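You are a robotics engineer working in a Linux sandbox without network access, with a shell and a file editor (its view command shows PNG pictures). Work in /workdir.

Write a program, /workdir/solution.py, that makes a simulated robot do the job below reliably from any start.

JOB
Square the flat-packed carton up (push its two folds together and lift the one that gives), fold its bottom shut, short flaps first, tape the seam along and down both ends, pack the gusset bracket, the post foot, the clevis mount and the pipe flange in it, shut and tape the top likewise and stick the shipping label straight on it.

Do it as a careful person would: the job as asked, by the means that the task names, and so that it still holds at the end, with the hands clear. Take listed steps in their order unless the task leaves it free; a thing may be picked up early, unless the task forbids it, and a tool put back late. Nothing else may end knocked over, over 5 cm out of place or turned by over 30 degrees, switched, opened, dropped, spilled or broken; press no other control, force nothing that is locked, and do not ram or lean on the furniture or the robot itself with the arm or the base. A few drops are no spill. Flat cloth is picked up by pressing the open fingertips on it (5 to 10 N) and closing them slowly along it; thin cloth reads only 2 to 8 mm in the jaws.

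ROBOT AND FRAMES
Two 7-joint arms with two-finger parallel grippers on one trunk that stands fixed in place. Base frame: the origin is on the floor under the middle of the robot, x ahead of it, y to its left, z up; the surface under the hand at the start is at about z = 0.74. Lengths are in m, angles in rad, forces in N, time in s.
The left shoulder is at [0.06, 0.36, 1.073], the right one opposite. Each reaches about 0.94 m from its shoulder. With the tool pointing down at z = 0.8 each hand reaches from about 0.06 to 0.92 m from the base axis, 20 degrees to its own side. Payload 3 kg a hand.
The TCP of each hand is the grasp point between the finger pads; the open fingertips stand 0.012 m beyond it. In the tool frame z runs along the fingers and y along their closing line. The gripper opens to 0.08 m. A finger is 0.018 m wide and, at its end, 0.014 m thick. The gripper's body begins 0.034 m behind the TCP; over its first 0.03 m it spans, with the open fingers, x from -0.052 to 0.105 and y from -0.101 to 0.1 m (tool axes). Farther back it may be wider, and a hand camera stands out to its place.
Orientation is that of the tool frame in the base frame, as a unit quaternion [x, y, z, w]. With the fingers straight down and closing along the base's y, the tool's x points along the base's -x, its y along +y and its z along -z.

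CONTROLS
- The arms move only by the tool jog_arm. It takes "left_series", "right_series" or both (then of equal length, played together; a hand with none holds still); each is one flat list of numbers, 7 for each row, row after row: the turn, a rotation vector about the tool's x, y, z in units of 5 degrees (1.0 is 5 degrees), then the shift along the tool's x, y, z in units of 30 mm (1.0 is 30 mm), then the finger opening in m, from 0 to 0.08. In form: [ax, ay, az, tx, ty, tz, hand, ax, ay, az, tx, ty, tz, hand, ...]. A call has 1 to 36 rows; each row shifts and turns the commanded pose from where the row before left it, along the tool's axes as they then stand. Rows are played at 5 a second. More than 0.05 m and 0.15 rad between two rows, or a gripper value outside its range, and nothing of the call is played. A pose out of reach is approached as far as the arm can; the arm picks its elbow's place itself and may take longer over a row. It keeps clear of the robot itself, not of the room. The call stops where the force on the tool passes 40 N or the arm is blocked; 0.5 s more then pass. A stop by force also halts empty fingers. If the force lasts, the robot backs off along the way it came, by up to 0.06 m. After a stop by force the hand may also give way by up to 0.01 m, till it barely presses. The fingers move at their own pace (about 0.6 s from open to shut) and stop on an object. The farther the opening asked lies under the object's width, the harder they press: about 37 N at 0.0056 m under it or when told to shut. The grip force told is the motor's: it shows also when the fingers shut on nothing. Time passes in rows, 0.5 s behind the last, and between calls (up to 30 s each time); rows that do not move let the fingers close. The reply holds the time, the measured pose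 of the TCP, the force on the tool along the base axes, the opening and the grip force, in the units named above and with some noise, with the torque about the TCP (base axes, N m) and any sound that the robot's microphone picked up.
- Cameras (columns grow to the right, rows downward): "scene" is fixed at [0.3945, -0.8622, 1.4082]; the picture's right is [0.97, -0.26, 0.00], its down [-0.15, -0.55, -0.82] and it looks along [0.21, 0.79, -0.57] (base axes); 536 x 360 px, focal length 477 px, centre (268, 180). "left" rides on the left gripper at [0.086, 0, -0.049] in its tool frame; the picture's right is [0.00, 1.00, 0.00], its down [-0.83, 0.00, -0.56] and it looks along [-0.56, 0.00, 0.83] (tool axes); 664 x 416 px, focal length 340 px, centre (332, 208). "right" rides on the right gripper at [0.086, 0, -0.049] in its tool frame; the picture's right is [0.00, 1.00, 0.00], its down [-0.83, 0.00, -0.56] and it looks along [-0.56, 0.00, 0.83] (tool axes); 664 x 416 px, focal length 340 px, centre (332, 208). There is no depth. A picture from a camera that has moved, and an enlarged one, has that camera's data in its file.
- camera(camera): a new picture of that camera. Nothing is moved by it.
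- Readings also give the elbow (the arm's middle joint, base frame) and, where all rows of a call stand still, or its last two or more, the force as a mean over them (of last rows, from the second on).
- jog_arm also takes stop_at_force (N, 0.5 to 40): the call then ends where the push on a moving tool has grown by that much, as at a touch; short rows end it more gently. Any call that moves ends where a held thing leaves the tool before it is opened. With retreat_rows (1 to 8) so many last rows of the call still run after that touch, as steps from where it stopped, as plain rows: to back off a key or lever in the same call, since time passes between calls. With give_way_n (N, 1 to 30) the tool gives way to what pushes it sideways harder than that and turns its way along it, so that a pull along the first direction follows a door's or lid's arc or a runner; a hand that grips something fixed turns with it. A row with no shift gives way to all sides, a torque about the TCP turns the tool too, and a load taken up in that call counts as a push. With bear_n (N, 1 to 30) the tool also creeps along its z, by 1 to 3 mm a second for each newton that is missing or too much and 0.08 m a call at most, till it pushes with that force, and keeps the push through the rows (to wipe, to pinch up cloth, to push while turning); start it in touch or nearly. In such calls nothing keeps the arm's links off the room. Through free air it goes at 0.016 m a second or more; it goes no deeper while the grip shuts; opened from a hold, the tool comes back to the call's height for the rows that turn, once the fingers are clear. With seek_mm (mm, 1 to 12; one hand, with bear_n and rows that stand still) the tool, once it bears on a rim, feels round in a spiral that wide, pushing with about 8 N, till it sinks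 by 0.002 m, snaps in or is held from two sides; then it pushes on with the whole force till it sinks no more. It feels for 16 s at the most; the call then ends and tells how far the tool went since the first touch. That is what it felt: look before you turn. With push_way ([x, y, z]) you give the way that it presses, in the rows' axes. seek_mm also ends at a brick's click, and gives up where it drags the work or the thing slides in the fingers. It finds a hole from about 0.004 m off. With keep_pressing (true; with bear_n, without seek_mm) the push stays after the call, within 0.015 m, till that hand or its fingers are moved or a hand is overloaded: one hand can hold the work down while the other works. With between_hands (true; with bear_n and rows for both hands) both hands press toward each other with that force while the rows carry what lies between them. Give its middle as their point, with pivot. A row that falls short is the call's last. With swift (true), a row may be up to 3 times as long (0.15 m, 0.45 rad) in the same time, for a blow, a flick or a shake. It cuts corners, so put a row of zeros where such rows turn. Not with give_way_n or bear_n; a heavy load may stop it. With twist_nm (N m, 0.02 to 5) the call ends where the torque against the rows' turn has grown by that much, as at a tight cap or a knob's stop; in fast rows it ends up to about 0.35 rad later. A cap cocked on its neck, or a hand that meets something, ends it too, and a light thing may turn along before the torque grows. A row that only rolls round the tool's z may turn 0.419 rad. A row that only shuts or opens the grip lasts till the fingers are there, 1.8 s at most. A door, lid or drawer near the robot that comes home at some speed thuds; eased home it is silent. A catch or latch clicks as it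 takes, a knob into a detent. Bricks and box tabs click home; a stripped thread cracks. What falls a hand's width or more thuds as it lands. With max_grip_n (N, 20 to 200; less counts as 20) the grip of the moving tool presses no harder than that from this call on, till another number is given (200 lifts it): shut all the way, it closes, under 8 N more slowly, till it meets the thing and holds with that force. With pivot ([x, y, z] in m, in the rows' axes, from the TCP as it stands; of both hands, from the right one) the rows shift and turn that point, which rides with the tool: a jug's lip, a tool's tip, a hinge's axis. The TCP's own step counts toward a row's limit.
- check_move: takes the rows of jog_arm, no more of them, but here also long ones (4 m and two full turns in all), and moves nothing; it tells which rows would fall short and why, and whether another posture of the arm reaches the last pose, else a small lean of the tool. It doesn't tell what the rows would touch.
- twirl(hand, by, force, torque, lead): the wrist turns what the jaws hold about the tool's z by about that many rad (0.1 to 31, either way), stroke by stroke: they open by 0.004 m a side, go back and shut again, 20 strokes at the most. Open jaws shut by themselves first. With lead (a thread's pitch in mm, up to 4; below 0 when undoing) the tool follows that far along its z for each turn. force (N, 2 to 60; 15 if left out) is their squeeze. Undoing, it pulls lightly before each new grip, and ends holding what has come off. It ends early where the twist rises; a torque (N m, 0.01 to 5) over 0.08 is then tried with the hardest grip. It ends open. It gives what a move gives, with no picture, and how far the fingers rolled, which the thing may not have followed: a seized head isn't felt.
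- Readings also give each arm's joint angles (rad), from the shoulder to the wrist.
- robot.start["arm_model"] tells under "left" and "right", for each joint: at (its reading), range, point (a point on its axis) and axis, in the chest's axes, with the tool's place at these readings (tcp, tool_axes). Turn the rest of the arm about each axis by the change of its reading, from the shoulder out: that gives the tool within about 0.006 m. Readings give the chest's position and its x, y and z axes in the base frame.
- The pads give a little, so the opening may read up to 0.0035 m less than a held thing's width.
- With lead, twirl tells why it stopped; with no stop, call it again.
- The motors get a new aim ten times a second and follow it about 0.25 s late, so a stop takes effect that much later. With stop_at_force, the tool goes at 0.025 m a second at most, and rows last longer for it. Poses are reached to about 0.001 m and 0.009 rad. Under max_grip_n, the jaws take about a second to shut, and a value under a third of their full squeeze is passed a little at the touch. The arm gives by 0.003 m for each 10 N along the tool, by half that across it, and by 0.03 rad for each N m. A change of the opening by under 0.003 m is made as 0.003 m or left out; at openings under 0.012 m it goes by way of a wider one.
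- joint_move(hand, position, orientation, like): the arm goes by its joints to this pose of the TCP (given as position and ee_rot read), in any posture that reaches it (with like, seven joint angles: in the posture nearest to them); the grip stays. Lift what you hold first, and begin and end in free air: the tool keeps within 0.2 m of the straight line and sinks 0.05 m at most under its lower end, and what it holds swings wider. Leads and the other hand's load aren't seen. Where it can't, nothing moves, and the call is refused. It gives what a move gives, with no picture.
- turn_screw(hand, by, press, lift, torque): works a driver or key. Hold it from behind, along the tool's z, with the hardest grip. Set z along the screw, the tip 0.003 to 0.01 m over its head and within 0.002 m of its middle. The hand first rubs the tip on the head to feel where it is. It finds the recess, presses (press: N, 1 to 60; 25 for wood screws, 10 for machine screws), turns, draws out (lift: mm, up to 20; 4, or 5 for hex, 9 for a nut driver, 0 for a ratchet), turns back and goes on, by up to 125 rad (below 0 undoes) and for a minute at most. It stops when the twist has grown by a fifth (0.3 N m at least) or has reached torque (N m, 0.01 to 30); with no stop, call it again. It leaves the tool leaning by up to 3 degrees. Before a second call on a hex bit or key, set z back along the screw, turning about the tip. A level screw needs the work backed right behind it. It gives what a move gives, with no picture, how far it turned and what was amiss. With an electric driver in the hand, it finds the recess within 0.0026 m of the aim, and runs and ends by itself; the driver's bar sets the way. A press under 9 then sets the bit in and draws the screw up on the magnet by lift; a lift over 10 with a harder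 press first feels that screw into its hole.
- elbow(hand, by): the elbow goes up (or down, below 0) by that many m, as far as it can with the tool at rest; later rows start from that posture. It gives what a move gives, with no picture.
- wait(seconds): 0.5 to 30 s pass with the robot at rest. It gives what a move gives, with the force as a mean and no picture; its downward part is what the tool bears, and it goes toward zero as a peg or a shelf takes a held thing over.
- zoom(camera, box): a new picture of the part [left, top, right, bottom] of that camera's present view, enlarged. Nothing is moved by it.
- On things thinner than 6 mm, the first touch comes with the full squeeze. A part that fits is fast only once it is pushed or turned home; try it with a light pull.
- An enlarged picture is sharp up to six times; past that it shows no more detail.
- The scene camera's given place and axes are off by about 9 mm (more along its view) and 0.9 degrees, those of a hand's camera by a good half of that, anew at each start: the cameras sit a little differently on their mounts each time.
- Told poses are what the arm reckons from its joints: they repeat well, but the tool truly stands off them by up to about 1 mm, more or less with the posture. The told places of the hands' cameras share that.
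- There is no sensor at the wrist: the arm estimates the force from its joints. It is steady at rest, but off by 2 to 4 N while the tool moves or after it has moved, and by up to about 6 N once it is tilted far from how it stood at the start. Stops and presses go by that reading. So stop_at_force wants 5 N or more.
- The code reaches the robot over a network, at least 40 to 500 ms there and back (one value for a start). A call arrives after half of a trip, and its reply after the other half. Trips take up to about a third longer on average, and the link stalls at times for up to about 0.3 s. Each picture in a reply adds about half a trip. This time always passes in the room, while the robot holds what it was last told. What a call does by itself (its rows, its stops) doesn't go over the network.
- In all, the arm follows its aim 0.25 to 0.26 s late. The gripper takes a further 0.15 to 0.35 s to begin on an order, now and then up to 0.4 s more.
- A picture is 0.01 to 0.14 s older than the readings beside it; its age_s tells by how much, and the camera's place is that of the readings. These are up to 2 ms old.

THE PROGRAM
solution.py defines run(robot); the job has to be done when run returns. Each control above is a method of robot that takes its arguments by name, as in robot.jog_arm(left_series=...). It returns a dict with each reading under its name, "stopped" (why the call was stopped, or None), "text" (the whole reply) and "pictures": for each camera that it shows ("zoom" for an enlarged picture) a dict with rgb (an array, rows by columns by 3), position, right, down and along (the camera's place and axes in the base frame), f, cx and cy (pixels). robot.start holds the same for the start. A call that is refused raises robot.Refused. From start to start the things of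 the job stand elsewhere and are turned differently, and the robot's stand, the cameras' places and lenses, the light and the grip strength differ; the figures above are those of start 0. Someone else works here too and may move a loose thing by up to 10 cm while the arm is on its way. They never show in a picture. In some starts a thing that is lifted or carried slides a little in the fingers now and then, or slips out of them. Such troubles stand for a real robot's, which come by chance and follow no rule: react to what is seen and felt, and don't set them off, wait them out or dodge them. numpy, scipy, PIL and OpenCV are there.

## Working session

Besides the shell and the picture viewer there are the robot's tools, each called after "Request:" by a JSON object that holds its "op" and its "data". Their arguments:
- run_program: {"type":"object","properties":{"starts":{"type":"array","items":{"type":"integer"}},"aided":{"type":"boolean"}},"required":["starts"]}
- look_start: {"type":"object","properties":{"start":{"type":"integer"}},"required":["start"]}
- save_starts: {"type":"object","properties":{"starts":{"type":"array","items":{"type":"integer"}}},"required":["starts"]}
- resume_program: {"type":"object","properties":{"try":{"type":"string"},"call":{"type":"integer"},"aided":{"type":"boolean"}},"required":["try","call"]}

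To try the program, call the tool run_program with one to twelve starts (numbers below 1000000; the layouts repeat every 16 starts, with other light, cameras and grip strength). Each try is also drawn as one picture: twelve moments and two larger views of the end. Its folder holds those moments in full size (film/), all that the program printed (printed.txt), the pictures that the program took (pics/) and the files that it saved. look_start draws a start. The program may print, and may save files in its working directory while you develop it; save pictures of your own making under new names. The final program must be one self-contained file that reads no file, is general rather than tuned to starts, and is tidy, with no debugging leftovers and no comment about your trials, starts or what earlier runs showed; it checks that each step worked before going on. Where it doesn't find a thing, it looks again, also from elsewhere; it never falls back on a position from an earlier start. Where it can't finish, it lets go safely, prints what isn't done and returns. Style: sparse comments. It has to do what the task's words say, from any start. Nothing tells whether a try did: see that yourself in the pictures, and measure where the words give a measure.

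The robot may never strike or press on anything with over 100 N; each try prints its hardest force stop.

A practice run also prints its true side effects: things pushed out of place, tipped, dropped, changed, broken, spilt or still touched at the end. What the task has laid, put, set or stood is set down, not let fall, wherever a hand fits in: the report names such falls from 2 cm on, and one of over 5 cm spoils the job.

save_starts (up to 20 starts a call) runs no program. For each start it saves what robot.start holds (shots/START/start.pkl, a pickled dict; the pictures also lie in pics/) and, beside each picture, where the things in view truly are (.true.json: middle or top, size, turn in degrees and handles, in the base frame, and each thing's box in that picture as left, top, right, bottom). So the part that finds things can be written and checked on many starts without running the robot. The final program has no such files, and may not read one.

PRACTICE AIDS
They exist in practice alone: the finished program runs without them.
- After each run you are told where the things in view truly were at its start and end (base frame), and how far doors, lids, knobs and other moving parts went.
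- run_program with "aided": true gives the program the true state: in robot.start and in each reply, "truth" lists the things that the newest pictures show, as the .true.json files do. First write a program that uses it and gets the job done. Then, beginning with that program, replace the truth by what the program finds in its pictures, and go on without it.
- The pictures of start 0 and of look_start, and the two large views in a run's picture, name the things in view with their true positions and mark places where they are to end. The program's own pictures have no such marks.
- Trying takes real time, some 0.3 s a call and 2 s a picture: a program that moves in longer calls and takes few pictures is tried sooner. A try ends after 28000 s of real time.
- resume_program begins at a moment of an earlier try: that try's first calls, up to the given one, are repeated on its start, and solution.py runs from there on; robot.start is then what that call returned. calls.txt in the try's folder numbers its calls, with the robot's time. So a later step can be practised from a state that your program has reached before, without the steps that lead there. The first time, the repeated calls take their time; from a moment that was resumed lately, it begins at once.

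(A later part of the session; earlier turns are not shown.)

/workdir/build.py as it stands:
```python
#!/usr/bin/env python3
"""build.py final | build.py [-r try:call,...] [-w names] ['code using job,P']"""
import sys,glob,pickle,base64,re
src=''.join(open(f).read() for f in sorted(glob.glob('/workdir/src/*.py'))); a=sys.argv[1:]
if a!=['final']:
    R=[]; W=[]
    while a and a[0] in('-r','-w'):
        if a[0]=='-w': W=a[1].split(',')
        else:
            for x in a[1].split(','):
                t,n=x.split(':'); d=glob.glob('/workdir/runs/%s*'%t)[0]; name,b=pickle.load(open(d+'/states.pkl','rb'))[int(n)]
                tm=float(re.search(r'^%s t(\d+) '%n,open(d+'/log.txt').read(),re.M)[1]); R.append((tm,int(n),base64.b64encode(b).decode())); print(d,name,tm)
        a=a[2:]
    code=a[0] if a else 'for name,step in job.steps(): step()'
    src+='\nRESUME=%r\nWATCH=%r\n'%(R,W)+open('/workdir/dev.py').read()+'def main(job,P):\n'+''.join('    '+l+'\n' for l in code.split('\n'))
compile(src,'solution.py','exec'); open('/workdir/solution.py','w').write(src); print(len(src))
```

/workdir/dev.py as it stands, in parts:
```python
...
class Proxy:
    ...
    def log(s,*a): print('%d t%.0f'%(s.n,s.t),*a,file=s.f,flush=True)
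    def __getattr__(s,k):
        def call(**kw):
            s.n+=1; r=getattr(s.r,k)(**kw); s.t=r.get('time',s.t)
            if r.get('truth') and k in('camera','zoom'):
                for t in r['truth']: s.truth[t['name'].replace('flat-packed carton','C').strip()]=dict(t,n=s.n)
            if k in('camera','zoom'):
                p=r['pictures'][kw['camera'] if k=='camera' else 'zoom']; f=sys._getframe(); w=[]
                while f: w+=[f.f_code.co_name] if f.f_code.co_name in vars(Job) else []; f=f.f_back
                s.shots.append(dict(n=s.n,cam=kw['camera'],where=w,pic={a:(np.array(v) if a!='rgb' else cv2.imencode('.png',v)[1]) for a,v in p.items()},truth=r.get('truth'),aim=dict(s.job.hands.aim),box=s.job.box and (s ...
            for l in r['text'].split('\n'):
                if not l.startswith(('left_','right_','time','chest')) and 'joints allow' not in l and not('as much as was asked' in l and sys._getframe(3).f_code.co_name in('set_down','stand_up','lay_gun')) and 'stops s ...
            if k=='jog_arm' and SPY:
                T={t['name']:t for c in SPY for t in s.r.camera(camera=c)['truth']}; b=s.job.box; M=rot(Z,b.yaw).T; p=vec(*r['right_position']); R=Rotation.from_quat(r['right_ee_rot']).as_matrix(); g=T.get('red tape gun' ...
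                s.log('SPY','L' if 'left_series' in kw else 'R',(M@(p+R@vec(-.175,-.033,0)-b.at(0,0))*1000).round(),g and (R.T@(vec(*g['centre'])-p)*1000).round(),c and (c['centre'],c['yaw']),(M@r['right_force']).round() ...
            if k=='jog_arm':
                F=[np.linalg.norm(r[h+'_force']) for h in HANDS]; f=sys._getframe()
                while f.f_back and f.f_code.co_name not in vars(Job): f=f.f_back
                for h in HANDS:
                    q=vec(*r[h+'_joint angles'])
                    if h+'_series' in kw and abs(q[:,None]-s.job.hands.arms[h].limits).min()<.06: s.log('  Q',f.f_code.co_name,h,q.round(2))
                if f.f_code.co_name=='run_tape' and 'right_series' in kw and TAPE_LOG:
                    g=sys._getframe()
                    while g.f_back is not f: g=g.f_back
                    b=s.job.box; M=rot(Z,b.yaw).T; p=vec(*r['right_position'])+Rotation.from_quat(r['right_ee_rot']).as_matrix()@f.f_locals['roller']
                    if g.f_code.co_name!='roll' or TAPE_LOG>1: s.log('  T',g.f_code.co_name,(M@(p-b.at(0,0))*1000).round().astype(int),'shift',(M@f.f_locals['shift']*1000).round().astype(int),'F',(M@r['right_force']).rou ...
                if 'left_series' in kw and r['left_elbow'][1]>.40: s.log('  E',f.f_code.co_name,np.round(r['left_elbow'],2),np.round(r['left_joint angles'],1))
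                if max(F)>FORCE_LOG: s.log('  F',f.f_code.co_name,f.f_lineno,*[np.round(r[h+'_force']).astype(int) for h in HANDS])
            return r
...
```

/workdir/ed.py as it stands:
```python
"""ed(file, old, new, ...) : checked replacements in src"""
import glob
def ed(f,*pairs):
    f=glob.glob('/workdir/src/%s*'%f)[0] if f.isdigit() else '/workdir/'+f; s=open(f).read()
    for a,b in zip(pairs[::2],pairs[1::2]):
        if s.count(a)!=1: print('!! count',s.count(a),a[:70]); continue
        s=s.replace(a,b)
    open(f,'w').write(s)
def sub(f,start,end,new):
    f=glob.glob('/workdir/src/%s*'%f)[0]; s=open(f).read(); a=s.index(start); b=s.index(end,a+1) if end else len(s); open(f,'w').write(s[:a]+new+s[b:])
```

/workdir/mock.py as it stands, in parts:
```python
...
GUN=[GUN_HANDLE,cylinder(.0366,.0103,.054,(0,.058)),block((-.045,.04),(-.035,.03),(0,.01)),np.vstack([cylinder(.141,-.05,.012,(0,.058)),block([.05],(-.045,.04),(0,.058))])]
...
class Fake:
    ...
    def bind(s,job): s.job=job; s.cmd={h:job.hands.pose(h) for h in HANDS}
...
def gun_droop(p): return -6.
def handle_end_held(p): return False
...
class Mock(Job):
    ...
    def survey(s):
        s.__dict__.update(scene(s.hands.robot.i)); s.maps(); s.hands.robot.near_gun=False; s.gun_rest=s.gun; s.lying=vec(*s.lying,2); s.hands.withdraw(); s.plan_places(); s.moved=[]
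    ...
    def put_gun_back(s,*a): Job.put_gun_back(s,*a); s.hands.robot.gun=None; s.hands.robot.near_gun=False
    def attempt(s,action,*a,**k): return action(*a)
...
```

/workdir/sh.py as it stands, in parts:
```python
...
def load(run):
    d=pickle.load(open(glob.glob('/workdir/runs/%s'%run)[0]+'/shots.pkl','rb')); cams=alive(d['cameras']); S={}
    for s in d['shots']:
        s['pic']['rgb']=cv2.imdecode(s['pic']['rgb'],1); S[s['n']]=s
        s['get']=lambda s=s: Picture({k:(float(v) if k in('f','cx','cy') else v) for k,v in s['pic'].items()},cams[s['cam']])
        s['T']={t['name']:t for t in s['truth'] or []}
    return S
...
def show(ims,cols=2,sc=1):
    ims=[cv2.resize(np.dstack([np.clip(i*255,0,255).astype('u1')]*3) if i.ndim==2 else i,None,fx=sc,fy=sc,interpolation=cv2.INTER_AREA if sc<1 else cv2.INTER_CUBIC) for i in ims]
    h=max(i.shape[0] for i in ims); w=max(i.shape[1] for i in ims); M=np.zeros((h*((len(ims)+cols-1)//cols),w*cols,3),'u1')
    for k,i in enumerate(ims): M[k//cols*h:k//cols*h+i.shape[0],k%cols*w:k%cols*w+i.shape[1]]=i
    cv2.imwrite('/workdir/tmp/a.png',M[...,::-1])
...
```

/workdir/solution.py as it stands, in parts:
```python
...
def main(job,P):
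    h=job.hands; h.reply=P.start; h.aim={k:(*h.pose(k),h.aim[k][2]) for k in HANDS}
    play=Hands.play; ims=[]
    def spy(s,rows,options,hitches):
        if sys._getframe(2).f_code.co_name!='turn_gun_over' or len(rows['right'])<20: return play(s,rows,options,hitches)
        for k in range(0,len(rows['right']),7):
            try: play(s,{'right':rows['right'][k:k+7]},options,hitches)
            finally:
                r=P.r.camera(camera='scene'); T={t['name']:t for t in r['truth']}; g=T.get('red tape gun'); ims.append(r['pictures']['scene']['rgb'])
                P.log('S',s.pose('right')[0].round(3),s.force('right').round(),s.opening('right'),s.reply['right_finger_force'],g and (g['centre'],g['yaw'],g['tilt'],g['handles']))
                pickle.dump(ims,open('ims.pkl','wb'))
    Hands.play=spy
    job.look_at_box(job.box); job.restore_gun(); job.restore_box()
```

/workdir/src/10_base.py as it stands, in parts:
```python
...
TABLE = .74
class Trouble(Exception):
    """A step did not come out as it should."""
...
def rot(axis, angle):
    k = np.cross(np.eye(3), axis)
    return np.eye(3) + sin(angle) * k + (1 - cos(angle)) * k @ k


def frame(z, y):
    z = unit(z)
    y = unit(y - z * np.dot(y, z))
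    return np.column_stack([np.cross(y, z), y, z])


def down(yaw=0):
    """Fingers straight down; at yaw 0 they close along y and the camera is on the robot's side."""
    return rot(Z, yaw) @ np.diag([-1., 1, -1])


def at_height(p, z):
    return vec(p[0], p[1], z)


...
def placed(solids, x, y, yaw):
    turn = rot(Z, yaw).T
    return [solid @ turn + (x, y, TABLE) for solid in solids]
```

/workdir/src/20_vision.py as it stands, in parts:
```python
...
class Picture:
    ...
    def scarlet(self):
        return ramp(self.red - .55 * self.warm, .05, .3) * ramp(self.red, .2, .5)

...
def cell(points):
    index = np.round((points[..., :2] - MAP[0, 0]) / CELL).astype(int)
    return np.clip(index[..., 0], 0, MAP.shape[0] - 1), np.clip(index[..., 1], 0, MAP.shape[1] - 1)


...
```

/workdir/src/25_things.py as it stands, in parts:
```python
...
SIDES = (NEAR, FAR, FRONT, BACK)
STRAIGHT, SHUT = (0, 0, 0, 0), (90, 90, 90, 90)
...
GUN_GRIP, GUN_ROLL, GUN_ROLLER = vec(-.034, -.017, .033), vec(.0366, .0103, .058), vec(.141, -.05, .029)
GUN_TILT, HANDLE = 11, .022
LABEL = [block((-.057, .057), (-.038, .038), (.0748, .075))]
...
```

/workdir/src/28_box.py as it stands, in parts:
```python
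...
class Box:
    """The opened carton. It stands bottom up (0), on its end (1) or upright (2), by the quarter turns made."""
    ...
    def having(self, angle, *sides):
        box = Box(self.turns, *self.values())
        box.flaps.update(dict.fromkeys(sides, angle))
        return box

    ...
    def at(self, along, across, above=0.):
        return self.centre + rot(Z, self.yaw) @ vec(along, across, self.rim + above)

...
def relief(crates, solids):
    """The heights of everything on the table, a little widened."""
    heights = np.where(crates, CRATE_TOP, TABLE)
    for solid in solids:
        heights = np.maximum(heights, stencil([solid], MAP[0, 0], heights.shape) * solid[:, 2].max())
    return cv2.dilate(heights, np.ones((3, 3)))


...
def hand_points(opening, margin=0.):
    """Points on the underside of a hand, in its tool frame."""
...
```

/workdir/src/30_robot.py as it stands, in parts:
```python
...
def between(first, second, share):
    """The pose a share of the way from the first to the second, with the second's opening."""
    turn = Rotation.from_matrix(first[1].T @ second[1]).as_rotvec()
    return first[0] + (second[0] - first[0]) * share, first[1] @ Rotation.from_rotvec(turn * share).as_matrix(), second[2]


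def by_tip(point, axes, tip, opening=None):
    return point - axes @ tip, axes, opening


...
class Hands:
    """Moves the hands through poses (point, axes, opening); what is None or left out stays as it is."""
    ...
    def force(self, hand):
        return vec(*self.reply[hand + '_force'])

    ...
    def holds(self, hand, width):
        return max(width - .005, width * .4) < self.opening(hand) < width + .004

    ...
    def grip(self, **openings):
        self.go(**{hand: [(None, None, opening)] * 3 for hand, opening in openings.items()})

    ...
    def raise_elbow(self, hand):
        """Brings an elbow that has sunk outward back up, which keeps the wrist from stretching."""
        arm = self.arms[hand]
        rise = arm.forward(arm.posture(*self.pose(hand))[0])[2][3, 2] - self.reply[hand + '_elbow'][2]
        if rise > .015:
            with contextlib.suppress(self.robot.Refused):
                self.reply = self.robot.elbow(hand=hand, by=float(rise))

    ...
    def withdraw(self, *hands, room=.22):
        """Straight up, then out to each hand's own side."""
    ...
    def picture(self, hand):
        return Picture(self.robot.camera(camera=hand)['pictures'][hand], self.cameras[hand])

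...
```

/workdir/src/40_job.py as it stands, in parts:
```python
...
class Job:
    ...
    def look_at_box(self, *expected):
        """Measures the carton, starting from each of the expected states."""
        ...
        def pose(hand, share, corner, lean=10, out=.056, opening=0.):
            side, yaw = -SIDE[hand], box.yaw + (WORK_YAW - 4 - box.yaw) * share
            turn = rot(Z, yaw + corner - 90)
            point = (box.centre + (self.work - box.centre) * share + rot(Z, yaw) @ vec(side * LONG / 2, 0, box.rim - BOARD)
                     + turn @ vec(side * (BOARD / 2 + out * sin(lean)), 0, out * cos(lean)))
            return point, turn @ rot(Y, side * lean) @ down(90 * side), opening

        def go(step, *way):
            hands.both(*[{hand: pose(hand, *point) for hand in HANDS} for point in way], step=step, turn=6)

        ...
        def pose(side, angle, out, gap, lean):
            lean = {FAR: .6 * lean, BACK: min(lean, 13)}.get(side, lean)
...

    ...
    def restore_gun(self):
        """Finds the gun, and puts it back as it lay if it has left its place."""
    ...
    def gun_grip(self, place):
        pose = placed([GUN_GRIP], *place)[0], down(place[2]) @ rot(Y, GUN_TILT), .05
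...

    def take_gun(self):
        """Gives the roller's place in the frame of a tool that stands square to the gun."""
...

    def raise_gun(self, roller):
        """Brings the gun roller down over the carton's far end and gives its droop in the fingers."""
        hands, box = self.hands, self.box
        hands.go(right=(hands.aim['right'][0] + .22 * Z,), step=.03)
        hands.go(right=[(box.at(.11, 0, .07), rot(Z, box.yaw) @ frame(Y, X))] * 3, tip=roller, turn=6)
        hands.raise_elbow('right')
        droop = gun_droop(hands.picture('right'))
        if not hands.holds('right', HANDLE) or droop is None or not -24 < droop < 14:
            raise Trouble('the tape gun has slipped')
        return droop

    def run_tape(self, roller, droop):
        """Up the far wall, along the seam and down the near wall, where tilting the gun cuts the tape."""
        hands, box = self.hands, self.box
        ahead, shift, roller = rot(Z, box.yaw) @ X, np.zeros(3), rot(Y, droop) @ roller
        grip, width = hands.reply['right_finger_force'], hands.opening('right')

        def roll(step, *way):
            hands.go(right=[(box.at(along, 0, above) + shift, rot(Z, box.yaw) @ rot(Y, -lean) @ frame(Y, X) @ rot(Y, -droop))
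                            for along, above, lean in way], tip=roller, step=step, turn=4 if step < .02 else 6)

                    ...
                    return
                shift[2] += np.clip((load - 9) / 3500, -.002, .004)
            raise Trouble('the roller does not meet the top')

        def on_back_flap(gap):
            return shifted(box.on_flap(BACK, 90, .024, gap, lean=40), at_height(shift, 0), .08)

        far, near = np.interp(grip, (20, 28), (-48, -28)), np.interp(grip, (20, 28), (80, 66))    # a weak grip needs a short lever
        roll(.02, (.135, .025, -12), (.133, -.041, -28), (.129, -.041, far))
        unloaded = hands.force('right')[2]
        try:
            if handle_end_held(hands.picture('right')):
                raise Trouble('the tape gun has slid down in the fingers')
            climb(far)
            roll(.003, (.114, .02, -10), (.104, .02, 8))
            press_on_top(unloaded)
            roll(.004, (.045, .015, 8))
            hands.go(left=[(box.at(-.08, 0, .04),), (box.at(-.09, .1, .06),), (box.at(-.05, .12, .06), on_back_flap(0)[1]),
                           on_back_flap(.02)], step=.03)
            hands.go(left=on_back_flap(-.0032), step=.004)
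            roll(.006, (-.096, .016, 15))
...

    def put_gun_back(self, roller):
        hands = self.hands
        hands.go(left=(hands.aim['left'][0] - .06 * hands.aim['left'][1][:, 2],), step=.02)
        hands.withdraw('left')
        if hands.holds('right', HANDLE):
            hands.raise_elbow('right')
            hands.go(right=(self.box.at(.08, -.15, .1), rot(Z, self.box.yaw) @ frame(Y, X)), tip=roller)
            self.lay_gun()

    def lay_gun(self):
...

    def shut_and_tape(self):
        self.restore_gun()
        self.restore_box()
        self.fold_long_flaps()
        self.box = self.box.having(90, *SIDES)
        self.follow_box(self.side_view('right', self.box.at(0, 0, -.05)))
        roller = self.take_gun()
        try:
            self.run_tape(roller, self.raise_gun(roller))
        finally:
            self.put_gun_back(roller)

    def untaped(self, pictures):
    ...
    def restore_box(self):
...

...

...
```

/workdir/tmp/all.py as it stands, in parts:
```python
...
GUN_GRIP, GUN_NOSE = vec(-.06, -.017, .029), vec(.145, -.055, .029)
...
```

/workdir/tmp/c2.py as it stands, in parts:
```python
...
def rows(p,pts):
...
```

```bash
cd /workdir; sed -i 's/^job.look_at_box(job.box); job.restore_gun(); job.restore_box()/try: job.turn_gun_over()\nexcept Trouble: pass\njob.look_for_gun(); P.log(job.gun,P.truth["red tape gun"])/' tmp/t.txt; ./build.py -r 080_start49:275 -w drag_box,turn_gun_over,restore_gun,draw_gun,look_for_gun "$(cat tmp/t.txt)"
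```

```text
/workdir/runs/080_start49 turn_gun_over 533.0
110544
```

Request:
{"op": "resume_program", "data": {"try": "080_start49", "call": 275, "aided": true}}

```text
start 49: the program ran to its end; ended at 596 s after 36 calls; force stops 1, the hardest at 40 N; side effects: ship gun on the floor; picture: runs/083_start49/film.png
truly, at the start (base frame, m): flat-packed carton middle [0.672, -0.034, 0.742], turned -107.0 degrees; gusset bracket middle [0.438, 0.126, 0.759], turned -109.0 degrees; flat-packed carton inside top [0.63, -0.021, 0.818], turned -107.0 degrees; post foot middle [0.491, 0.256, 0.759], turned -90.0 degrees; clevis mount middle [0.549, 0.155, 0.759], turned -163.0 degrees; pipe flange middle [0.582, 0.275, 0.758], turned -107.0 degrees; shipping label middle [0.684, 0.221, 0.815], turned -109.0 degrees; flat-packed carton back bottom flap middle [0.544, -0.152, 0.751], turned to 0.0 degrees (shut 90.0, open 0.0); flat-packed carton back wall middle [0.629, -0.178, 0.751], turned to 178.0 degrees (shut 90.0, open 0.0); flat-packed carton front bottom flap middle [0.587, -0.008, 0.742], turned to 0.0 degrees (shut 90.0, open 0.0); flat-packed carton left bottom flap middle [0.6, 0.019, 0.748], turned to 0.0 degrees (shut 90.0, open 0.0); flat-packed carton left wall middle [0.681, -0.005, 0.748], turned to 2.0 degrees (shut 90.0, open 0.0); flat-packed carton back top flap middle [0.714, -0.203, 0.751], turned to 0.0 degrees (shut 90.0, open 0.0); small crate middle [0.66, 0.43, 0.777], turned 1.0 degrees; label feeder middle [0.708, 0.213, 0.777], turned -109.0 degrees; flat-packed carton front top flap middle [0.757, -0.06, 0.742], turned to 0.0 degrees (shut 90.0, open 0.0)
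truly, at the end (base frame, m): flat-packed carton middle [0.591, -0.2, 0.866], turned -24.0 degrees; gusset bracket middle [0.438, 0.126, 0.759], turned -109.0 degrees; flat-packed carton inside top [0.622, -0.13, 0.911], turned -24.0 degrees; post foot middle [0.491, 0.256, 0.759], turned -90.0 degrees; clevis mount middle [0.549, 0.155, 0.759], turned -163.0 degrees; pipe flange middle [0.582, 0.275, 0.758], turned -107.0 degrees; shipping label middle [0.684, 0.221, 0.815], turned -109.0 degrees; flat-packed carton left bottom flap middle [0.562, -0.105, 0.913], turned to 90.0 degrees (shut 90.0, open 0.0); flat-packed carton back bottom flap middle [0.644, -0.097, 0.917], turned to 90.3 degrees (shut 90.0, open 0.0); flat-packed carton left wall middle [0.527, -0.088, 0.866], turned to 87.4 degrees (shut 90.0, open 0.0); flat-packed carton back wall middle [0.659, -0.062, 0.866], turned to 92.6 degrees (shut 90.0, open 0.0); flat-packed carton front bottom flap middle [0.607, -0.165, 0.917], turned to 90.3 degrees (shut 90.0, open 0.0); flat-packed carton right bottom flap middle [0.689, -0.158, 0.913], turned to 90.0 degrees (shut 90.0, open 0.0); small crate middle [0.676, -0.731, 0.777], turned 3.0 degrees; flat-packed carton right wall middle [0.723, -0.175, 0.866], turned to 87.4 degrees (shut 90.0, open 0.0); flat-packed carton left top flap middle [0.527, -0.088, 0.782], turned to -1.1 degrees (shut 90.0, open 0.0)
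truly, parts that move: flat-packed carton back bottom flap turns from 90 (shut) to 0 (open) degrees: 0 at the start, 0 to 90.3 on the way, 90.3 at the end; flat-packed carton back wall turns from 90 (shut) to 0 (open) degrees: 178 at the start, 92.6 to 178 on the way, 92.6 at the end; flat-packed carton front bottom flap turns from 90 (shut) to 0 (open) degrees: 0 at the start, 0 to 90.3 on the way, 90.3 at the end; flat-packed carton left bottom flap turns from 90 (shut) to 0 (open) degrees: 0 at the start, 0 to 90 on the way, 90 at the end; flat-packed carton left wall turns from 90 (shut) to 0 (open) degrees: 2 at the start, 2 to 87.4 on the way, 87.4 at the end; flat-packed carton back top flap turns from 90 (shut) to 0 (open) degrees: 0 at the start, 0 to 1.7 on the way, 1.7 at the end; flat-packed carton front top flap turns from 90 (shut) to 0 (open) degrees: 0 at the start, -0.9 to 0 on the way, -0.9 at the end; flat-packed carton right wall turns from 90 (shut) to 0 (open) degrees: 87.4 at the start, 87.4 to 87.4 on the way, 87.4 at the end
Stopped the tape gun is not to be seen
```

```bash
cd /workdir && cut -c1-170 runs/083_start49/log.txt | head -70; python3 - <<'E'
exec(open('/workdir/sh.py').read())
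ims=pickle.load(open('/workdir/runs/083_start49/ims.pkl','rb')); show([i[:220,130:430] for i in ims],5,1)
E
```

```text
275 t525 turn_gun_over
277 t531   > heard: thud
284 t544 !! turn_gun_over the tape gun is not gripped
311 t596 !! look_for_gun the tape gun is not to be seen
311 t596 STOPPED the tape gun is not to be seenTraceback (most recent call last):
  File "<stdin>", line 2, in <module>
FileNotFoundError: [Errno 2] No such file or directory: '/workdir/runs/083_start49/ims.pkl'
```

View /workdir/tmp/a.png

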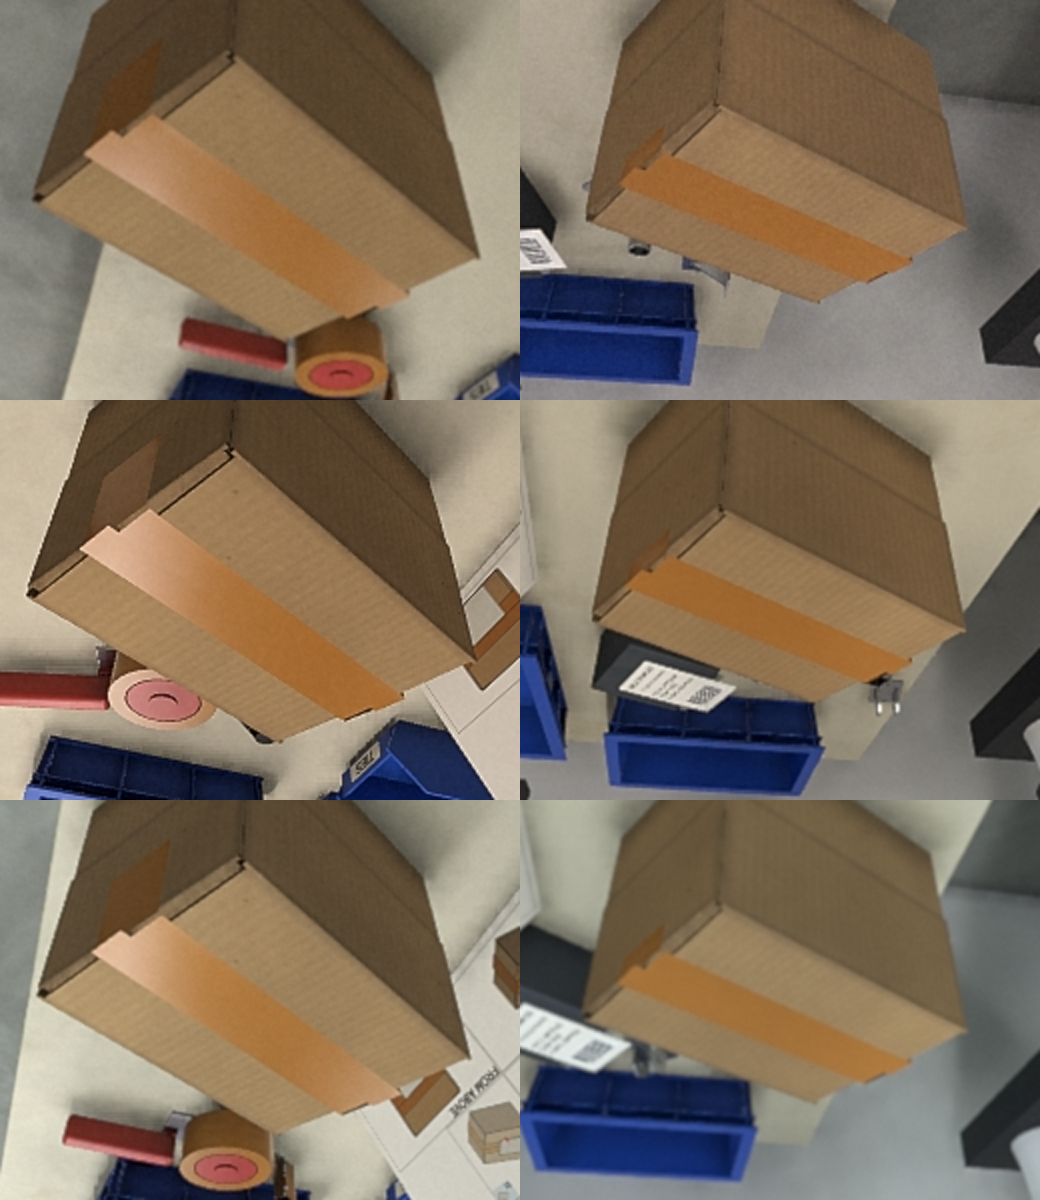

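```bash
cd /workdir && grep -n -A22 "^def gun_droop" src/25_things.py; grep -n -A6 "^def handle_end_held" src/25_things.py; cat > tmp/g7.py <<'E'
exec(open('/workdir/sh.py').read())
ims=[]
S=load('079_start49'); ims+=[S[n]['pic']['rgb'] for n in S if 'raise_gun' in S[n]['where']][:1]
S=load('079_start51'); ims+=[S[n]['pic']['rgb'] for n in S if 'raise_gun' in S[n]['where']][:1]
S=load('076_start39'); L=[n for n in S if 'raise_gun' in S[n]['where'] or 'lay_gun' in S[n]['where']]; print(L); ims+=[S[n]['pic']['rgb'] for n in L[:4]]
show(ims,3,.65)
E
python3 tmp/g7.py
```

```text
141:def gun_droop(picture):
142-    """How far the held gun has turned nose down in the fingers, from where its handle's edges converge."""
143-    rows = np.arange(150, 330, 3)
144-    patches = cv2.connectedComponents((picture.scarlet() > .2).astype('u1'))[1][rows]
145-    handle = patches == np.bincount(patches[:, 270:400].ravel(), minlength=2)[1:].argmax() + 1
146-    widths = handle.shape[1] - handle.argmax(axis=1) - handle[:, ::-1].argmax(axis=1)
147-    slope, offset = np.polyfit(rows, widths, 1)
148-    if slope > -.05 or np.std(widths - slope * rows - offset) > 6:
149-        return None
150-    ray = (0, (-offset / slope - picture.centre[1]) / picture.focal, 1)
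151-    ray = CAMERA_AXES @ Rotation.from_rotvec(picture.camera.mount[3:6]).apply(ray)
152-    return heading((-ray[0], ray[2]))
153-
154-
155-def handle_end_held(picture):
156-    """Whether the gun has slid so far that its handle no longer runs out under the camera."""
157-    return picture.scarlet()[50:200, 310:355].mean() < .2
158-
159-
160-def find_label(pictures):
161-    places = search(pictures, Picture.paper, LABEL, TABLE + .075, range(-90, 90, 5), 4)
162-    return best_of([refit(LABEL, place, pictures, Picture.paper) for place in places], .55)
163-
155:def handle_end_held(picture):
156-    """Whether the gun has slid so far that its handle no longer runs out under the camera."""
157-    return picture.scarlet()[50:200, 310:355].mean() < .2
158-
159-
160-def find_label(pictures):
161-    places = search(pictures, Picture.paper, LABEL, TABLE + .075, range(-90, 90, 5), 4)
[235, 252]
```

View /workdir/tmp/a.png

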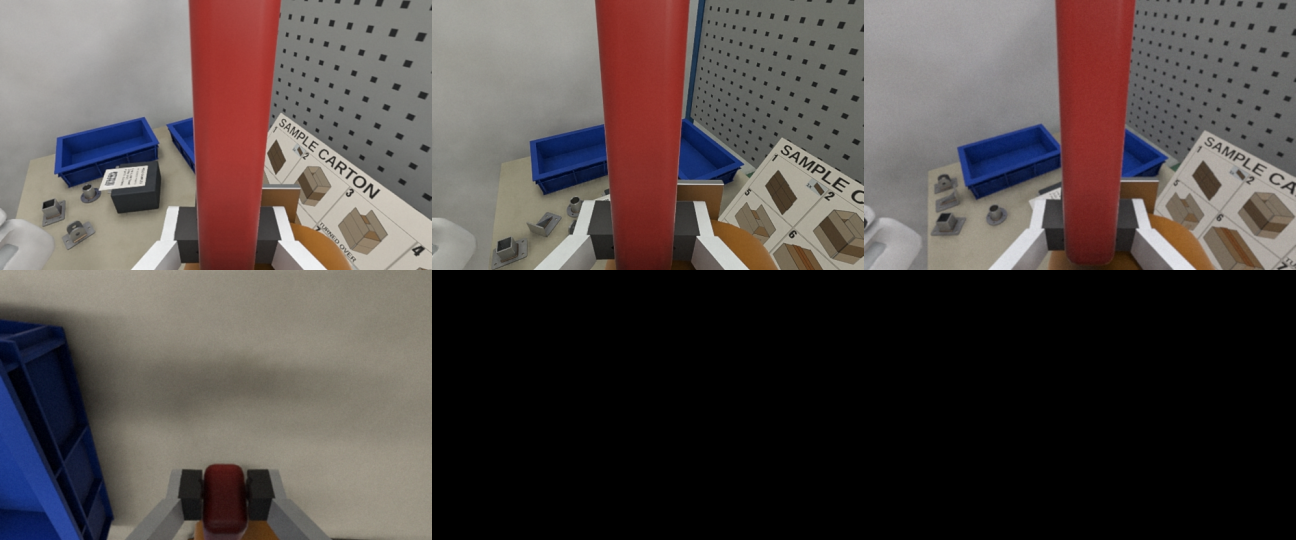

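```bash
cd /workdir && cat > tmp/e1.py <<'E'
exec(open('/workdir/ed.py').read())
sub('25','def handle_end_held','def find_label','''def gun_has_slid(picture):
    """Whether the held gun's handle no longer runs out of the picture."""
    return picture.scarlet()[5:60, 310:355].mean() < .2


''')
ed('25',"GUN_TILT, HANDLE = 11, .022","GUN_NOSE, GUN_TILT, HANDLE = (GUN_ROLLER - GUN_GRIP) * (-1, 1, -1), 11, .022")
sub('40','    def raise_gun(self','    def run_tape','''    def beside_box(self):
        """The roller's pose where the gun hangs just over the table beside the carton's far end."""
        return at_height(self.box.at(.14, -.17), TABLE + .06), rot(Z, self.box.yaw) @ frame(Y, X)

    def raise_gun(self):
        """Turns the gun roller down, close over the table, and gives its droop in the fingers."""
        hands = self.hands
        hands.go(right=(hands.aim['right'][0] + .055 * Z,), step=.02)
        hands.go(right=[self.beside_box()] * 3, tip=rot(Y, -GUN_TILT) @ GUN_NOSE, turn=6)
        hands.raise_elbow('right')
        droop = gun_droop(hands.picture('right'))
        if not hands.holds('right', HANDLE) or droop is None or not -24 < droop < 14:
            raise Trouble('the tape gun has slipped')
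        return droop

''')
sub('40','    def put_gun_back(self','    def shut_and_tape','''    def put_gun_back(self):
        hands, yaw = self.hands, self.gun_rest[2]
        hands.go(left=(hands.aim['left'][0] - .06 * hands.aim['left'][1][:, 2],), step=.02)
        hands.withdraw('left')
        if not hands.holds('right', HANDLE):
            return
        hands.raise_elbow('right')
        slide, low = .11 * gun_has_slid(hands.picture('right')) * X, self.beside_box()
        point, nose = self.gun_grip(self.gun_rest)[0] + down(yaw) @ slide, GUN_NOSE - slide
        hands.go(right=[(self.box.at(.1, -.15, .03), low[1]), low], tip=nose, step=.035, turn=6)
        hands.go(right=[by_tip(point + .045 * Z, down(yaw), -nose)] * 2, tip=nose, turn=6)
        droop = gun_droop(hands.picture('right'))
        hands.go(right=(point + .02 * Z, down(yaw) @ rot(Y, -np.clip(10 if droop is None else droop, -GUN_TILT, 10))), step=.015)
        hands.go(right=(point - .005 * Z,), step=.004, feel=6)
        hands.grip(right=.05)
        hands.go(right=(point + .15 * Z,))

''')
ed('40',"roll(.02, (.135, .025, -12), (.133, -.041, -28), (.129, -.041, far))","roll(.02, (.14, -.041, -12), (.133, -.041, -28), (.129, -.041, far))",
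"if handle_end_held(hands.picture('right')):\n                raise","if gun_has_slid(hands.picture('right')):\n                raise",
"self.run_tape(roller, self.raise_gun(roller))","self.run_tape(roller, self.raise_gun())",
"            self.put_gun_back(roller)","            self.attempt(self.put_gun_back)",
"""                self.lay_gun()
""","""                self.put_gun_back()
""")
E
python3 tmp/e1.py; sed -i "s/'set_down','stand_up','lay_gun'/'set_down','stand_up','put_gun_back'/" dev.py; sed -n 40,100p mock.py | cut -c1-260
```

```text
            for name,H in s.H.items():
                if name=='gun' and s.near_gun and h=='right': continue
                d=P[:,2]-H[cell(P)]; d=d[H[cell(P)]>TABLE+.005]
                if len(d): s.note(h[0]+'-'+name,d.min(),.004)
            m=(abs(P[:,1]+.25)<.25)&(P[:,2]<1.02)
            if m.any(): s.note(h[0]+'-poster',((FOOT[s.i]+(P[m,2]-.74)*.75-P[m,0])*.8).min(),.015)
            s.note(h[0]+'-j%d'%(abs(s.q[h][:,None]-arm.limits).min(1).argmin()+1),abs(s.q[h][:,None]-arm.limits).min()/10,.008); s.note(h[0]+'-straight',(s.q[h][3]-.35)/10,.02)
            if h=='left': s.note('elbow',.42-S[h]['upper'][1][1],0)
    def reply(s):
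        r=dict(stopped=None,text='')
        for h in HANDS: r.update({h+'_position':s.cmd[h][0],h+'_ee_rot':Rotation.from_matrix(s.cmd[h][1]).as_quat(),h+'_force':[0,0,0],h+'_joint angles':s.q[h],h+'_opening':s.g[h],h+'_finger_force':float(os.environ.get('GRIP',21))})
        return r
    def solve(s,h):
        arm=s.job.hands.arms[h]; q=s.q[h]; s.q[h],e=arm.approach(*s.cmd[h],q,s.sw[h])
        if e>.001:
            for sw in (s.sw[h],s.sw[h]+25):
                if e>.001: s.q[h],e=min((s.q[h],e),arm.posture(*s.cmd[h],sw),key=lambda r:r[1])
        s.note(h[0]+'-miss',-e,-.001)
    def jog_arm(s,**k):
        rows={h:np.reshape(k[h+'_series'],(-1,7)) for h in HANDS if h+'_series' in k}; n=len(next(iter(rows.values()))); s.t+=n*.2+.8
        for i in range(n):
            for h,r in rows.items():
                r=r[i]; assert np.linalg.norm(r[3:6])*.03<.05 and np.linalg.norm(r[:3])*5<8.59 and 0<=r[6]<=.08,r
                p,R=s.cmd[h]; s.cmd[h]=p+R@r[3:6]*.03,R@Rotation.from_rotvec(np.radians(r[:3]*5)).as_matrix(); s.g[h]=r[6]; s.solve(h)
            if i%2==0 or i==n-1: s.check(rows)
        return s.reply()
    def joint_move(s,hand,position,orientation,like):
        s.cmd[hand]=vec(*position),Rotation.from_quat(orientation).as_matrix(); s.q[hand]=vec(*like); s.sw[hand]=30 if sys._getframe(2).f_code.co_name=='take_label' else s.job.hands.arms[hand].swing; s.solve(hand); s.check([hand]); s.t+=4; return s.reply()
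Hands.force=lambda *a:vec(0,0,0)
Hands.holds=lambda *a:True; Hands.picture=lambda *a:None
def gun_droop(p): return -6.
def handle_end_held(p): return False
Hands.raise_elbow=lambda *a:None
def refit(solids,place,*a): return place,1.*(solids is not LABEL)
class Mock(Job):
    def maps(s,without=None):
        none=s.crates&False; s.hands.robot.H=dict(crate=relief(s.crates,[]),feeder=relief(none,placed(FEEDER,*s.label)),gun=relief(none,placed(GUN,*s.gun)),parts=relief(none,[x for n,p in s.parts.items() if n!=without for x in placed(PARTS[n].solids,*p)]))
    def survey(s):
        s.__dict__.update(scene(s.hands.robot.i)); s.maps(); s.hands.robot.near_gun=False; s.gun_rest=s.gun; s.lying=vec(*s.lying,2); s.hands.withdraw(); s.plan_places(); s.moved=[]
    def seek(s,what,find,views,pictures=()):
        s.hands.withdraw(views[0][0]); s.hands.view(*views[0]); return s.gun if 'gun' in what else s.label
    def handle(s,action,name): s.maps(name); a=s.parts[name].copy(); action(name); s.maps(); s.moved+=[(name[:4],a.round(2),s.parts[name].round(2))] if name in s.parts and apart(a,s.parts[name])>0 else []
    def look_at_lying(s,e): s.side_views(flat_middle(e)); s.lying=e
    def look_at_box(s,*e): s.side_views(at_height(e[0].centre,e[0].middle)); s.box=e[0]; s.hands.safe=1 if s.box.turns==2 else SAFE
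    def follow_box(s,*p): pass
    def metal_inside(s): s.hands.view('left',s.box.at(0,0,.27),s.box.at(0,0),s.box.yaw-90); return .1*(4-len(s.parts))
    def stick_label(s): s.take_label(); s.lay_label(); s.look_at_box(s.box)
    def work_on_box(s,action,expected,fault,times=3): action(); s.look_at_box(*expected())
    def take_gun(s):
        r=s.hands.robot; r.near_gun=True; x=Job.take_gun(s); p,R=r.cmd['right']; r.gun=(np.vstack(placed(GUN,*s.gun))-p)@R; return x
    def put_gun_back(s,*a): Job.put_gun_back(s,*a); s.hands.robot.gun=None; s.hands.robot.near_gun=False
    def attempt(s,action,*a,**k): return action(*a)
def one(i):
    r=Fake(i); j=Mock(r); r.bind(j)
    try:
        for n,f in j.steps(): f()
    except Trouble as t: r.log[('TROUBLE',str(t))]=0,0
    return '%d t%d work%s moved %s\n   '%(i,r.t,j.work[:2].round(2),' '.join('%s(%.2f %.2f)>(%.2f %.2f)'%(m[0],*m[1][:2],*m[2][:2]) for m in j.moved))+', '.join('%s %s %d'%(*k,v[0]*1000) for k,v in r.log.items() if not re.search(SKIP,'%s %s'%k))
SKIP=os.environ.get('SKIP','take_label. l-feeder|fold_long_flaps. arms|lay_label2 arms|straight|-j[0-9]')
if __name__=='__main__':
    from multiprocessing import Pool
```

```bash
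cd /workdir && sed -i 's/def handle_end_held/def gun_has_slid/' mock.py && SKIP='^(?!raise_gun|put_gun|run_tape|TROUBLE|slide|draw|stand_up)|straight' timeout 560 python3 mock.py 2>&1 | cut -c1-330 | grep -v moved
```

```text
multiprocessing.pool.RemoteTraceback: 
"""
Traceback (most recent call last):
  File "/workdir/mock.py", line 95, in one
    for n,f in j.steps(): f()
                          ~^^
  File "<string>", line 740, in shut_bottom
  File "<string>", line 730, in shut
  File "/workdir/mock.py", line 87, in work_on_box
    def work_on_box(s,action,expected,fault,times=3): action(); s.look_at_box(*expected())
                                                      ~~~~~~^^
  File "<string>", line 705, in shut_and_tape
  File "<string>", line 518, in restore_gun
  File "<string>", line 512, in look_for_gun
ValueError: too many values to unpack (expected 2)
"""

The above exception was the direct cause of the following exception:

Traceback (most recent call last):
  File "/workdir/mock.py", line 101, in <module>
    for x in Pool(2).imap(one,[int(a) for a in sys.argv[1:]] or range(16)): print(x,flush=True)
             ~~~~~~~~~~~~^^^^^^^^^^^^^^^^^^^^^^^^^^^^^^^^^^^^^^^^^^^^^^^^^
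ValueError: too many values to unpack (expected 2)
```

```bash
cd /workdir && sed -i "s/return s.gun if 'gun' in what else s.label/return (s.gun,0) if 'gun' in what else s.label/" mock.py && SKIP='^(?!raise_gun|put_gun|run_tape|TROUBLE|slide|draw|stand_up)|straight' timeout 560 python3 mock.py 2>&1 | cut -c1-330 | grep -v moved
```

```text
   
   stand_up r-j4 7
   stand_up r-j1 6
   
   
   stand_up r-j4 7
   
   stand_up r-j1 4
   
   raise_gun0 r-crate -56, put_gun_back0 r-crate -65, raise_gun2 r-crate -56, put_gun_back2 r-crate -65
   
   put_gun_back0 r-crate -1, run_tape2 r-poster 14, run_tape2 r-j4 7, put_gun_back2 r-crate -1
   draw r-j1 5, stand_up r-j4 6
   stand_up r-j4 6, run_tape2 r-poster 7
   stand_up r-j4 7, run_tape0 r-poster 3, run_tape2 r-poster -9, run_tape2 r-j4 6
   stand_up r-j4 5
```

```bash
cd /workdir && cat > tmp/g8.py <<'E'
import sys; sys.argv=['x']; exec(open('/workdir/mock.py').read().split("if __name__")[0])
ims=[]
for i in (9,11):
    r=Fake(i); j=Mock(r); r.bind(j); j.survey(); j.box=Box(0,*j.work[:2],-30,90,*SHUT)
    H=relief(j.crates,[]); p,R,_=j.gun_grip(j.gun); G=(np.vstack(placed(GUN,*j.gun))-p)@R; tip=rot(Y,-GUN_TILT)@GUN_NOSE
    A=by_tip(p+.055*Z,R,-tip,0); B=(*j.beside_box(),0); im=np.dstack([(H>.75)*200]*3).astype('u1')
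    for s in np.linspace(0,1,11):
        q,M,_=by_tip(*between(A,B,s)[:2],tip); P=np.vstack([G,hand_points(.022)])@M.T+q; d=P[:,2]-H[cell(P)]; k=d.argmin(); print(i,round(s,1),k<len(G),P[k].round(3),d[k].round(3))
        a,b=cell(P); im[a,b]=(255,int(255*s),0)
    ims.append(im[::-1,::-1])
show(ims,2,1.3)
E
python3 tmp/g8.py
```

```text
9 0.0 True [ 0.906 -0.665  0.795] -0.02
9 0.1 True [ 0.872 -0.643  0.791] -0.024
9 0.2 True [ 0.844 -0.612  0.788] 0.048
9 0.3 True [ 0.817 -0.581  0.786] 0.046
9 0.4 True [ 0.793 -0.549  0.784] 0.044
9 0.5 True [ 0.767 -0.519  0.783] 0.043
9 0.6 True [ 0.742 -0.488  0.782] 0.042
9 0.7 True [ 0.721 -0.458  0.782] 0.042
9 0.8 True [ 0.698 -0.429  0.782] 0.042
9 0.9 True [ 0.677 -0.402  0.783] 0.043
9 1.0 True [ 0.654 -0.375  0.783] 0.043
11 0.0 True [ 0.765 -0.611  0.795] 0.055
11 0.1 True [ 0.793 -0.654  0.79 ] 0.05
11 0.2 True [ 0.774 -0.621  0.786] 0.046
11 0.3 True [ 0.755 -0.586  0.783] 0.043
11 0.4 True [ 0.74  -0.551  0.781] 0.041
11 0.5 True [ 0.724 -0.518  0.78 ] 0.04
11 0.6 True [ 0.708 -0.484  0.78 ] 0.04
11 0.7 True [ 0.697 -0.453  0.78 ] 0.04
11 0.8 True [ 0.683 -0.422  0.78 ] 0.04
11 0.9 True [ 0.673 -0.393  0.781] 0.041
11 1.0 True [ 0.66  -0.364  0.78 ] 0.04Traceback (most recent call last):
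  File "/workdir/tmp/g8.py", line 11, in <module>
    show(ims,2,1.3)
    ^^^^
NameError: name 'show' is not defined
```

View /workdir/tmp/a.png

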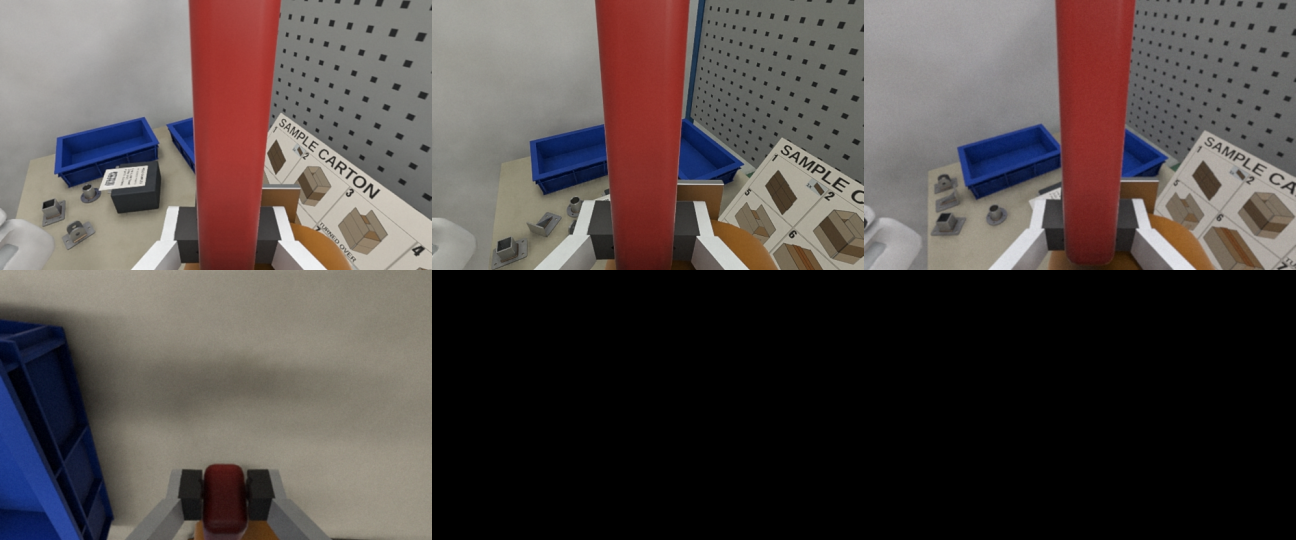

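```bash
cd /workdir && cat > tmp/t.txt <<'E'
h=job.hands; ims=[]
def snap(tag):
    r=P.r.camera(camera='scene'); ims.append(r['pictures']['scene']['rgb']); pickle.dump(ims,open('ims.pkl','wb'))
    g={t['name']:t for c in ('scene','right') for t in P.r.camera(camera=c)['truth']}.get('red tape gun')
    P.log('S',tag,h.pose('right')[0].round(3),h.force('right').round(),g and (g['centre'],g['yaw'],g['tilt']))
play=Hands.play
def spy(s,rows,options,hitches):
    if sys._getframe(2).f_code.co_name!='turn_gun_over' or len(rows['right'])<20: return play(s,rows,options,hitches)
    for k in range(0,len(rows['right']),10):
        try: play(s,{'right':rows['right'][k:k+10]},options,hitches)
        finally: snap('turn')
Hands.play=spy
roller=down(job.gun[2]).T@(placed([GUN_ROLLER],*job.gun)[0]-h.aim['right'][0])
try: job.run_tape(roller,job.raise_gun())
finally: job.put_gun_back()
P.log(job.untaped(job.look_at_box(job.box.having(90,*SIDES))))
for share in (.55,.8,1):
    job.restore_gun(); job.restore_box(); job.take_gun(); tip=rot(Y,-GUN_TILT)@GUN_NOSE
    h.go(right=(h.aim['right'][0]+.055*Z,),step=.02)
    p,R,_=between(by_tip(*h.aim['right'][:2],-tip),(*job.beside_box(),0),share)
    try: h.go(right=[(p,R,0),(p,R,.05),(p,R,.05),(p,R,.05)],tip=tip,turn=6)
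    except Trouble: pass
    h.go(right=[(None,None,.05)]*8); snap('drop %s'%share)
job.restore_gun(); job.restore_box()
E
./build.py -r 079_start49:217 -w drag_box,turn_gun_over,restore_gun,draw_gun,look_for_gun "$(cat tmp/t.txt)"; rm -f tmp/a.png
```

```text
/workdir/runs/079_start49 raise_gun 402.0
111250
```

Request:
{"op": "resume_program", "data": {"try": "079_start49", "call": 217, "aided": true}}

```text
start 49: the program ran to its end; ended at 467 s after 29 calls; force stops 1, the hardest at 40 N; side effects: none; picture: runs/084_start49/film.png
truly, at the start (base frame, m): flat-packed carton middle [0.672, -0.034, 0.742], turned -107.0 degrees; gusset bracket middle [0.438, 0.126, 0.759], turned -109.0 degrees; flat-packed carton inside top [0.63, -0.021, 0.818], turned -107.0 degrees; post foot middle [0.491, 0.256, 0.759], turned -90.0 degrees; clevis mount middle [0.549, 0.155, 0.759], turned -163.0 degrees; pipe flange middle [0.582, 0.275, 0.758], turned -107.0 degrees; shipping label middle [0.684, 0.221, 0.815], turned -109.0 degrees; flat-packed carton back bottom flap middle [0.544, -0.152, 0.751], turned to 0.0 degrees (shut 90.0, open 0.0); flat-packed carton back wall middle [0.629, -0.178, 0.751], turned to 178.0 degrees (shut 90.0, open 0.0); flat-packed carton front bottom flap middle [0.587, -0.008, 0.742], turned to 0.0 degrees (shut 90.0, open 0.0); flat-packed carton left bottom flap middle [0.6, 0.019, 0.748], turned to 0.0 degrees (shut 90.0, open 0.0); flat-packed carton left wall middle [0.681, -0.005, 0.748], turned to 2.0 degrees (shut 90.0, open 0.0); flat-packed carton back top flap middle [0.714, -0.203, 0.751], turned to 0.0 degrees (shut 90.0, open 0.0); small crate middle [0.66, 0.43, 0.777], turned 1.0 degrees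; label feeder middle [0.708, 0.213, 0.777], turned -109.0 degrees; flat-packed carton front top flap middle [0.757, -0.06, 0.742], turned to 0.0 degrees (shut 90.0, open 0.0)
truly, at the end (base frame, m): flat-packed carton middle [0.584, -0.113, 0.866], turned 0.0 degrees; gusset bracket middle [0.438, 0.126, 0.759], turned -109.0 degrees; flat-packed carton inside top [0.583, -0.036, 0.911], turned 0.0 degrees; post foot middle [0.491, 0.256, 0.759], turned -90.0 degrees; clevis mount middle [0.549, 0.155, 0.759], turned -163.0 degrees; pipe flange middle [0.582, 0.275, 0.758], turned -107.0 degrees; shipping label middle [0.684, 0.221, 0.815], turned -109.0 degrees; flat-packed carton back bottom flap middle [0.59, 0.002, 0.917], turned to 90.3 degrees (shut 90.0, open 0.0); flat-packed carton right bottom flap middle [0.655, -0.034, 0.913], turned to 90.0 degrees (shut 90.0, open 0.0); flat-packed carton front bottom flap middle [0.584, -0.075, 0.917], turned to 90.3 degrees (shut 90.0, open 0.0); flat-packed carton back wall middle [0.589, 0.041, 0.866], turned to 92.6 degrees (shut 90.0, open 0.0); flat-packed carton left bottom flap middle [0.518, -0.038, 0.913], turned to 90.0 degrees (shut 90.0, open 0.0); flat-packed carton right wall middle [0.694, -0.035, 0.866], turned to 87.4 degrees (shut 90.0, open 0.0); flat-packed carton left wall middle [0.48, -0.037, 0.866], turned to 87.4 degrees (shut 90.0, open 0.0); flat-packed carton back top flap middle [0.589, 0.04, 0.778], turned to 1.4 degrees (shut 90.0, open 0.0); flat-packed carton right top flap middle [0.693, -0.036, 0.782], turned to 1.4 degrees (shut 90.0, open 0.0)
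truly, parts that move: flat-packed carton back bottom flap turns from 90 (shut) to 0 (open) degrees: 0 at the start, -106 to 90.3 on the way, 90.3 at the end; flat-packed carton back wall turns from 90 (shut) to 0 (open) degrees: 178 at the start, 45 to 178 on the way, 92.6 at the end; flat-packed carton front bottom flap turns from 90 (shut) to 0 (open) degrees: 0 at the start, -108.4 to 90.3 on the way, 90.3 at the end; flat-packed carton left bottom flap turns from 90 (shut) to 0 (open) degrees: 0 at the start, -9.4 to 121 on the way, 90 at the end; flat-packed carton left wall turns from 90 (shut) to 0 (open) degrees: 2 at the start, 2 to 135 on the way, 87.4 at the end; flat-packed carton back top flap turns from 90 (shut) to 0 (open) degrees: 0 at the start, -0.5 to 1.4 on the way, 1.4 at the end; flat-packed carton front top flap turns from 90 (shut) to 0 (open) degrees: 0 at the start, -0.7 to 2.3 on the way, -0.7 at the end; flat-packed carton left top flap turns from 90 (shut) to 0 (open) degrees: 0 at the start, -1.4 to 0 on the way, -1.1 at the end
Stopped what was held has left the fingers
```

```bash
cd /workdir && grep -v " T \|rip" runs/084_start49/log.txt | cut -c1-130 | head -70; python3 - <<'E'
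exec(open('/workdir/sh.py').read())
ims=pickle.load(open('/workdir/runs/084_start49/ims.pkl','rb')); show([i[:200,150:430] for i in ims[:20]],5,1)
E
```

```text
217 t402 raise_gun
221 t410 run_tape
237 t451   > heard: snap
239 t455 put_gun_back
245 t466   > stopped in row 13 (right hand): the held thing left the tool
245 t466 !! put_gun_back what was held has left the fingers
245 t466 STOPPED what was held has left the fingersTraceback (most recent call last):
  File "<stdin>", line 2, in <module>
FileNotFoundError: [Errno 2] No such file or directory: '/workdir/runs/084_start49/ims.pkl'
```

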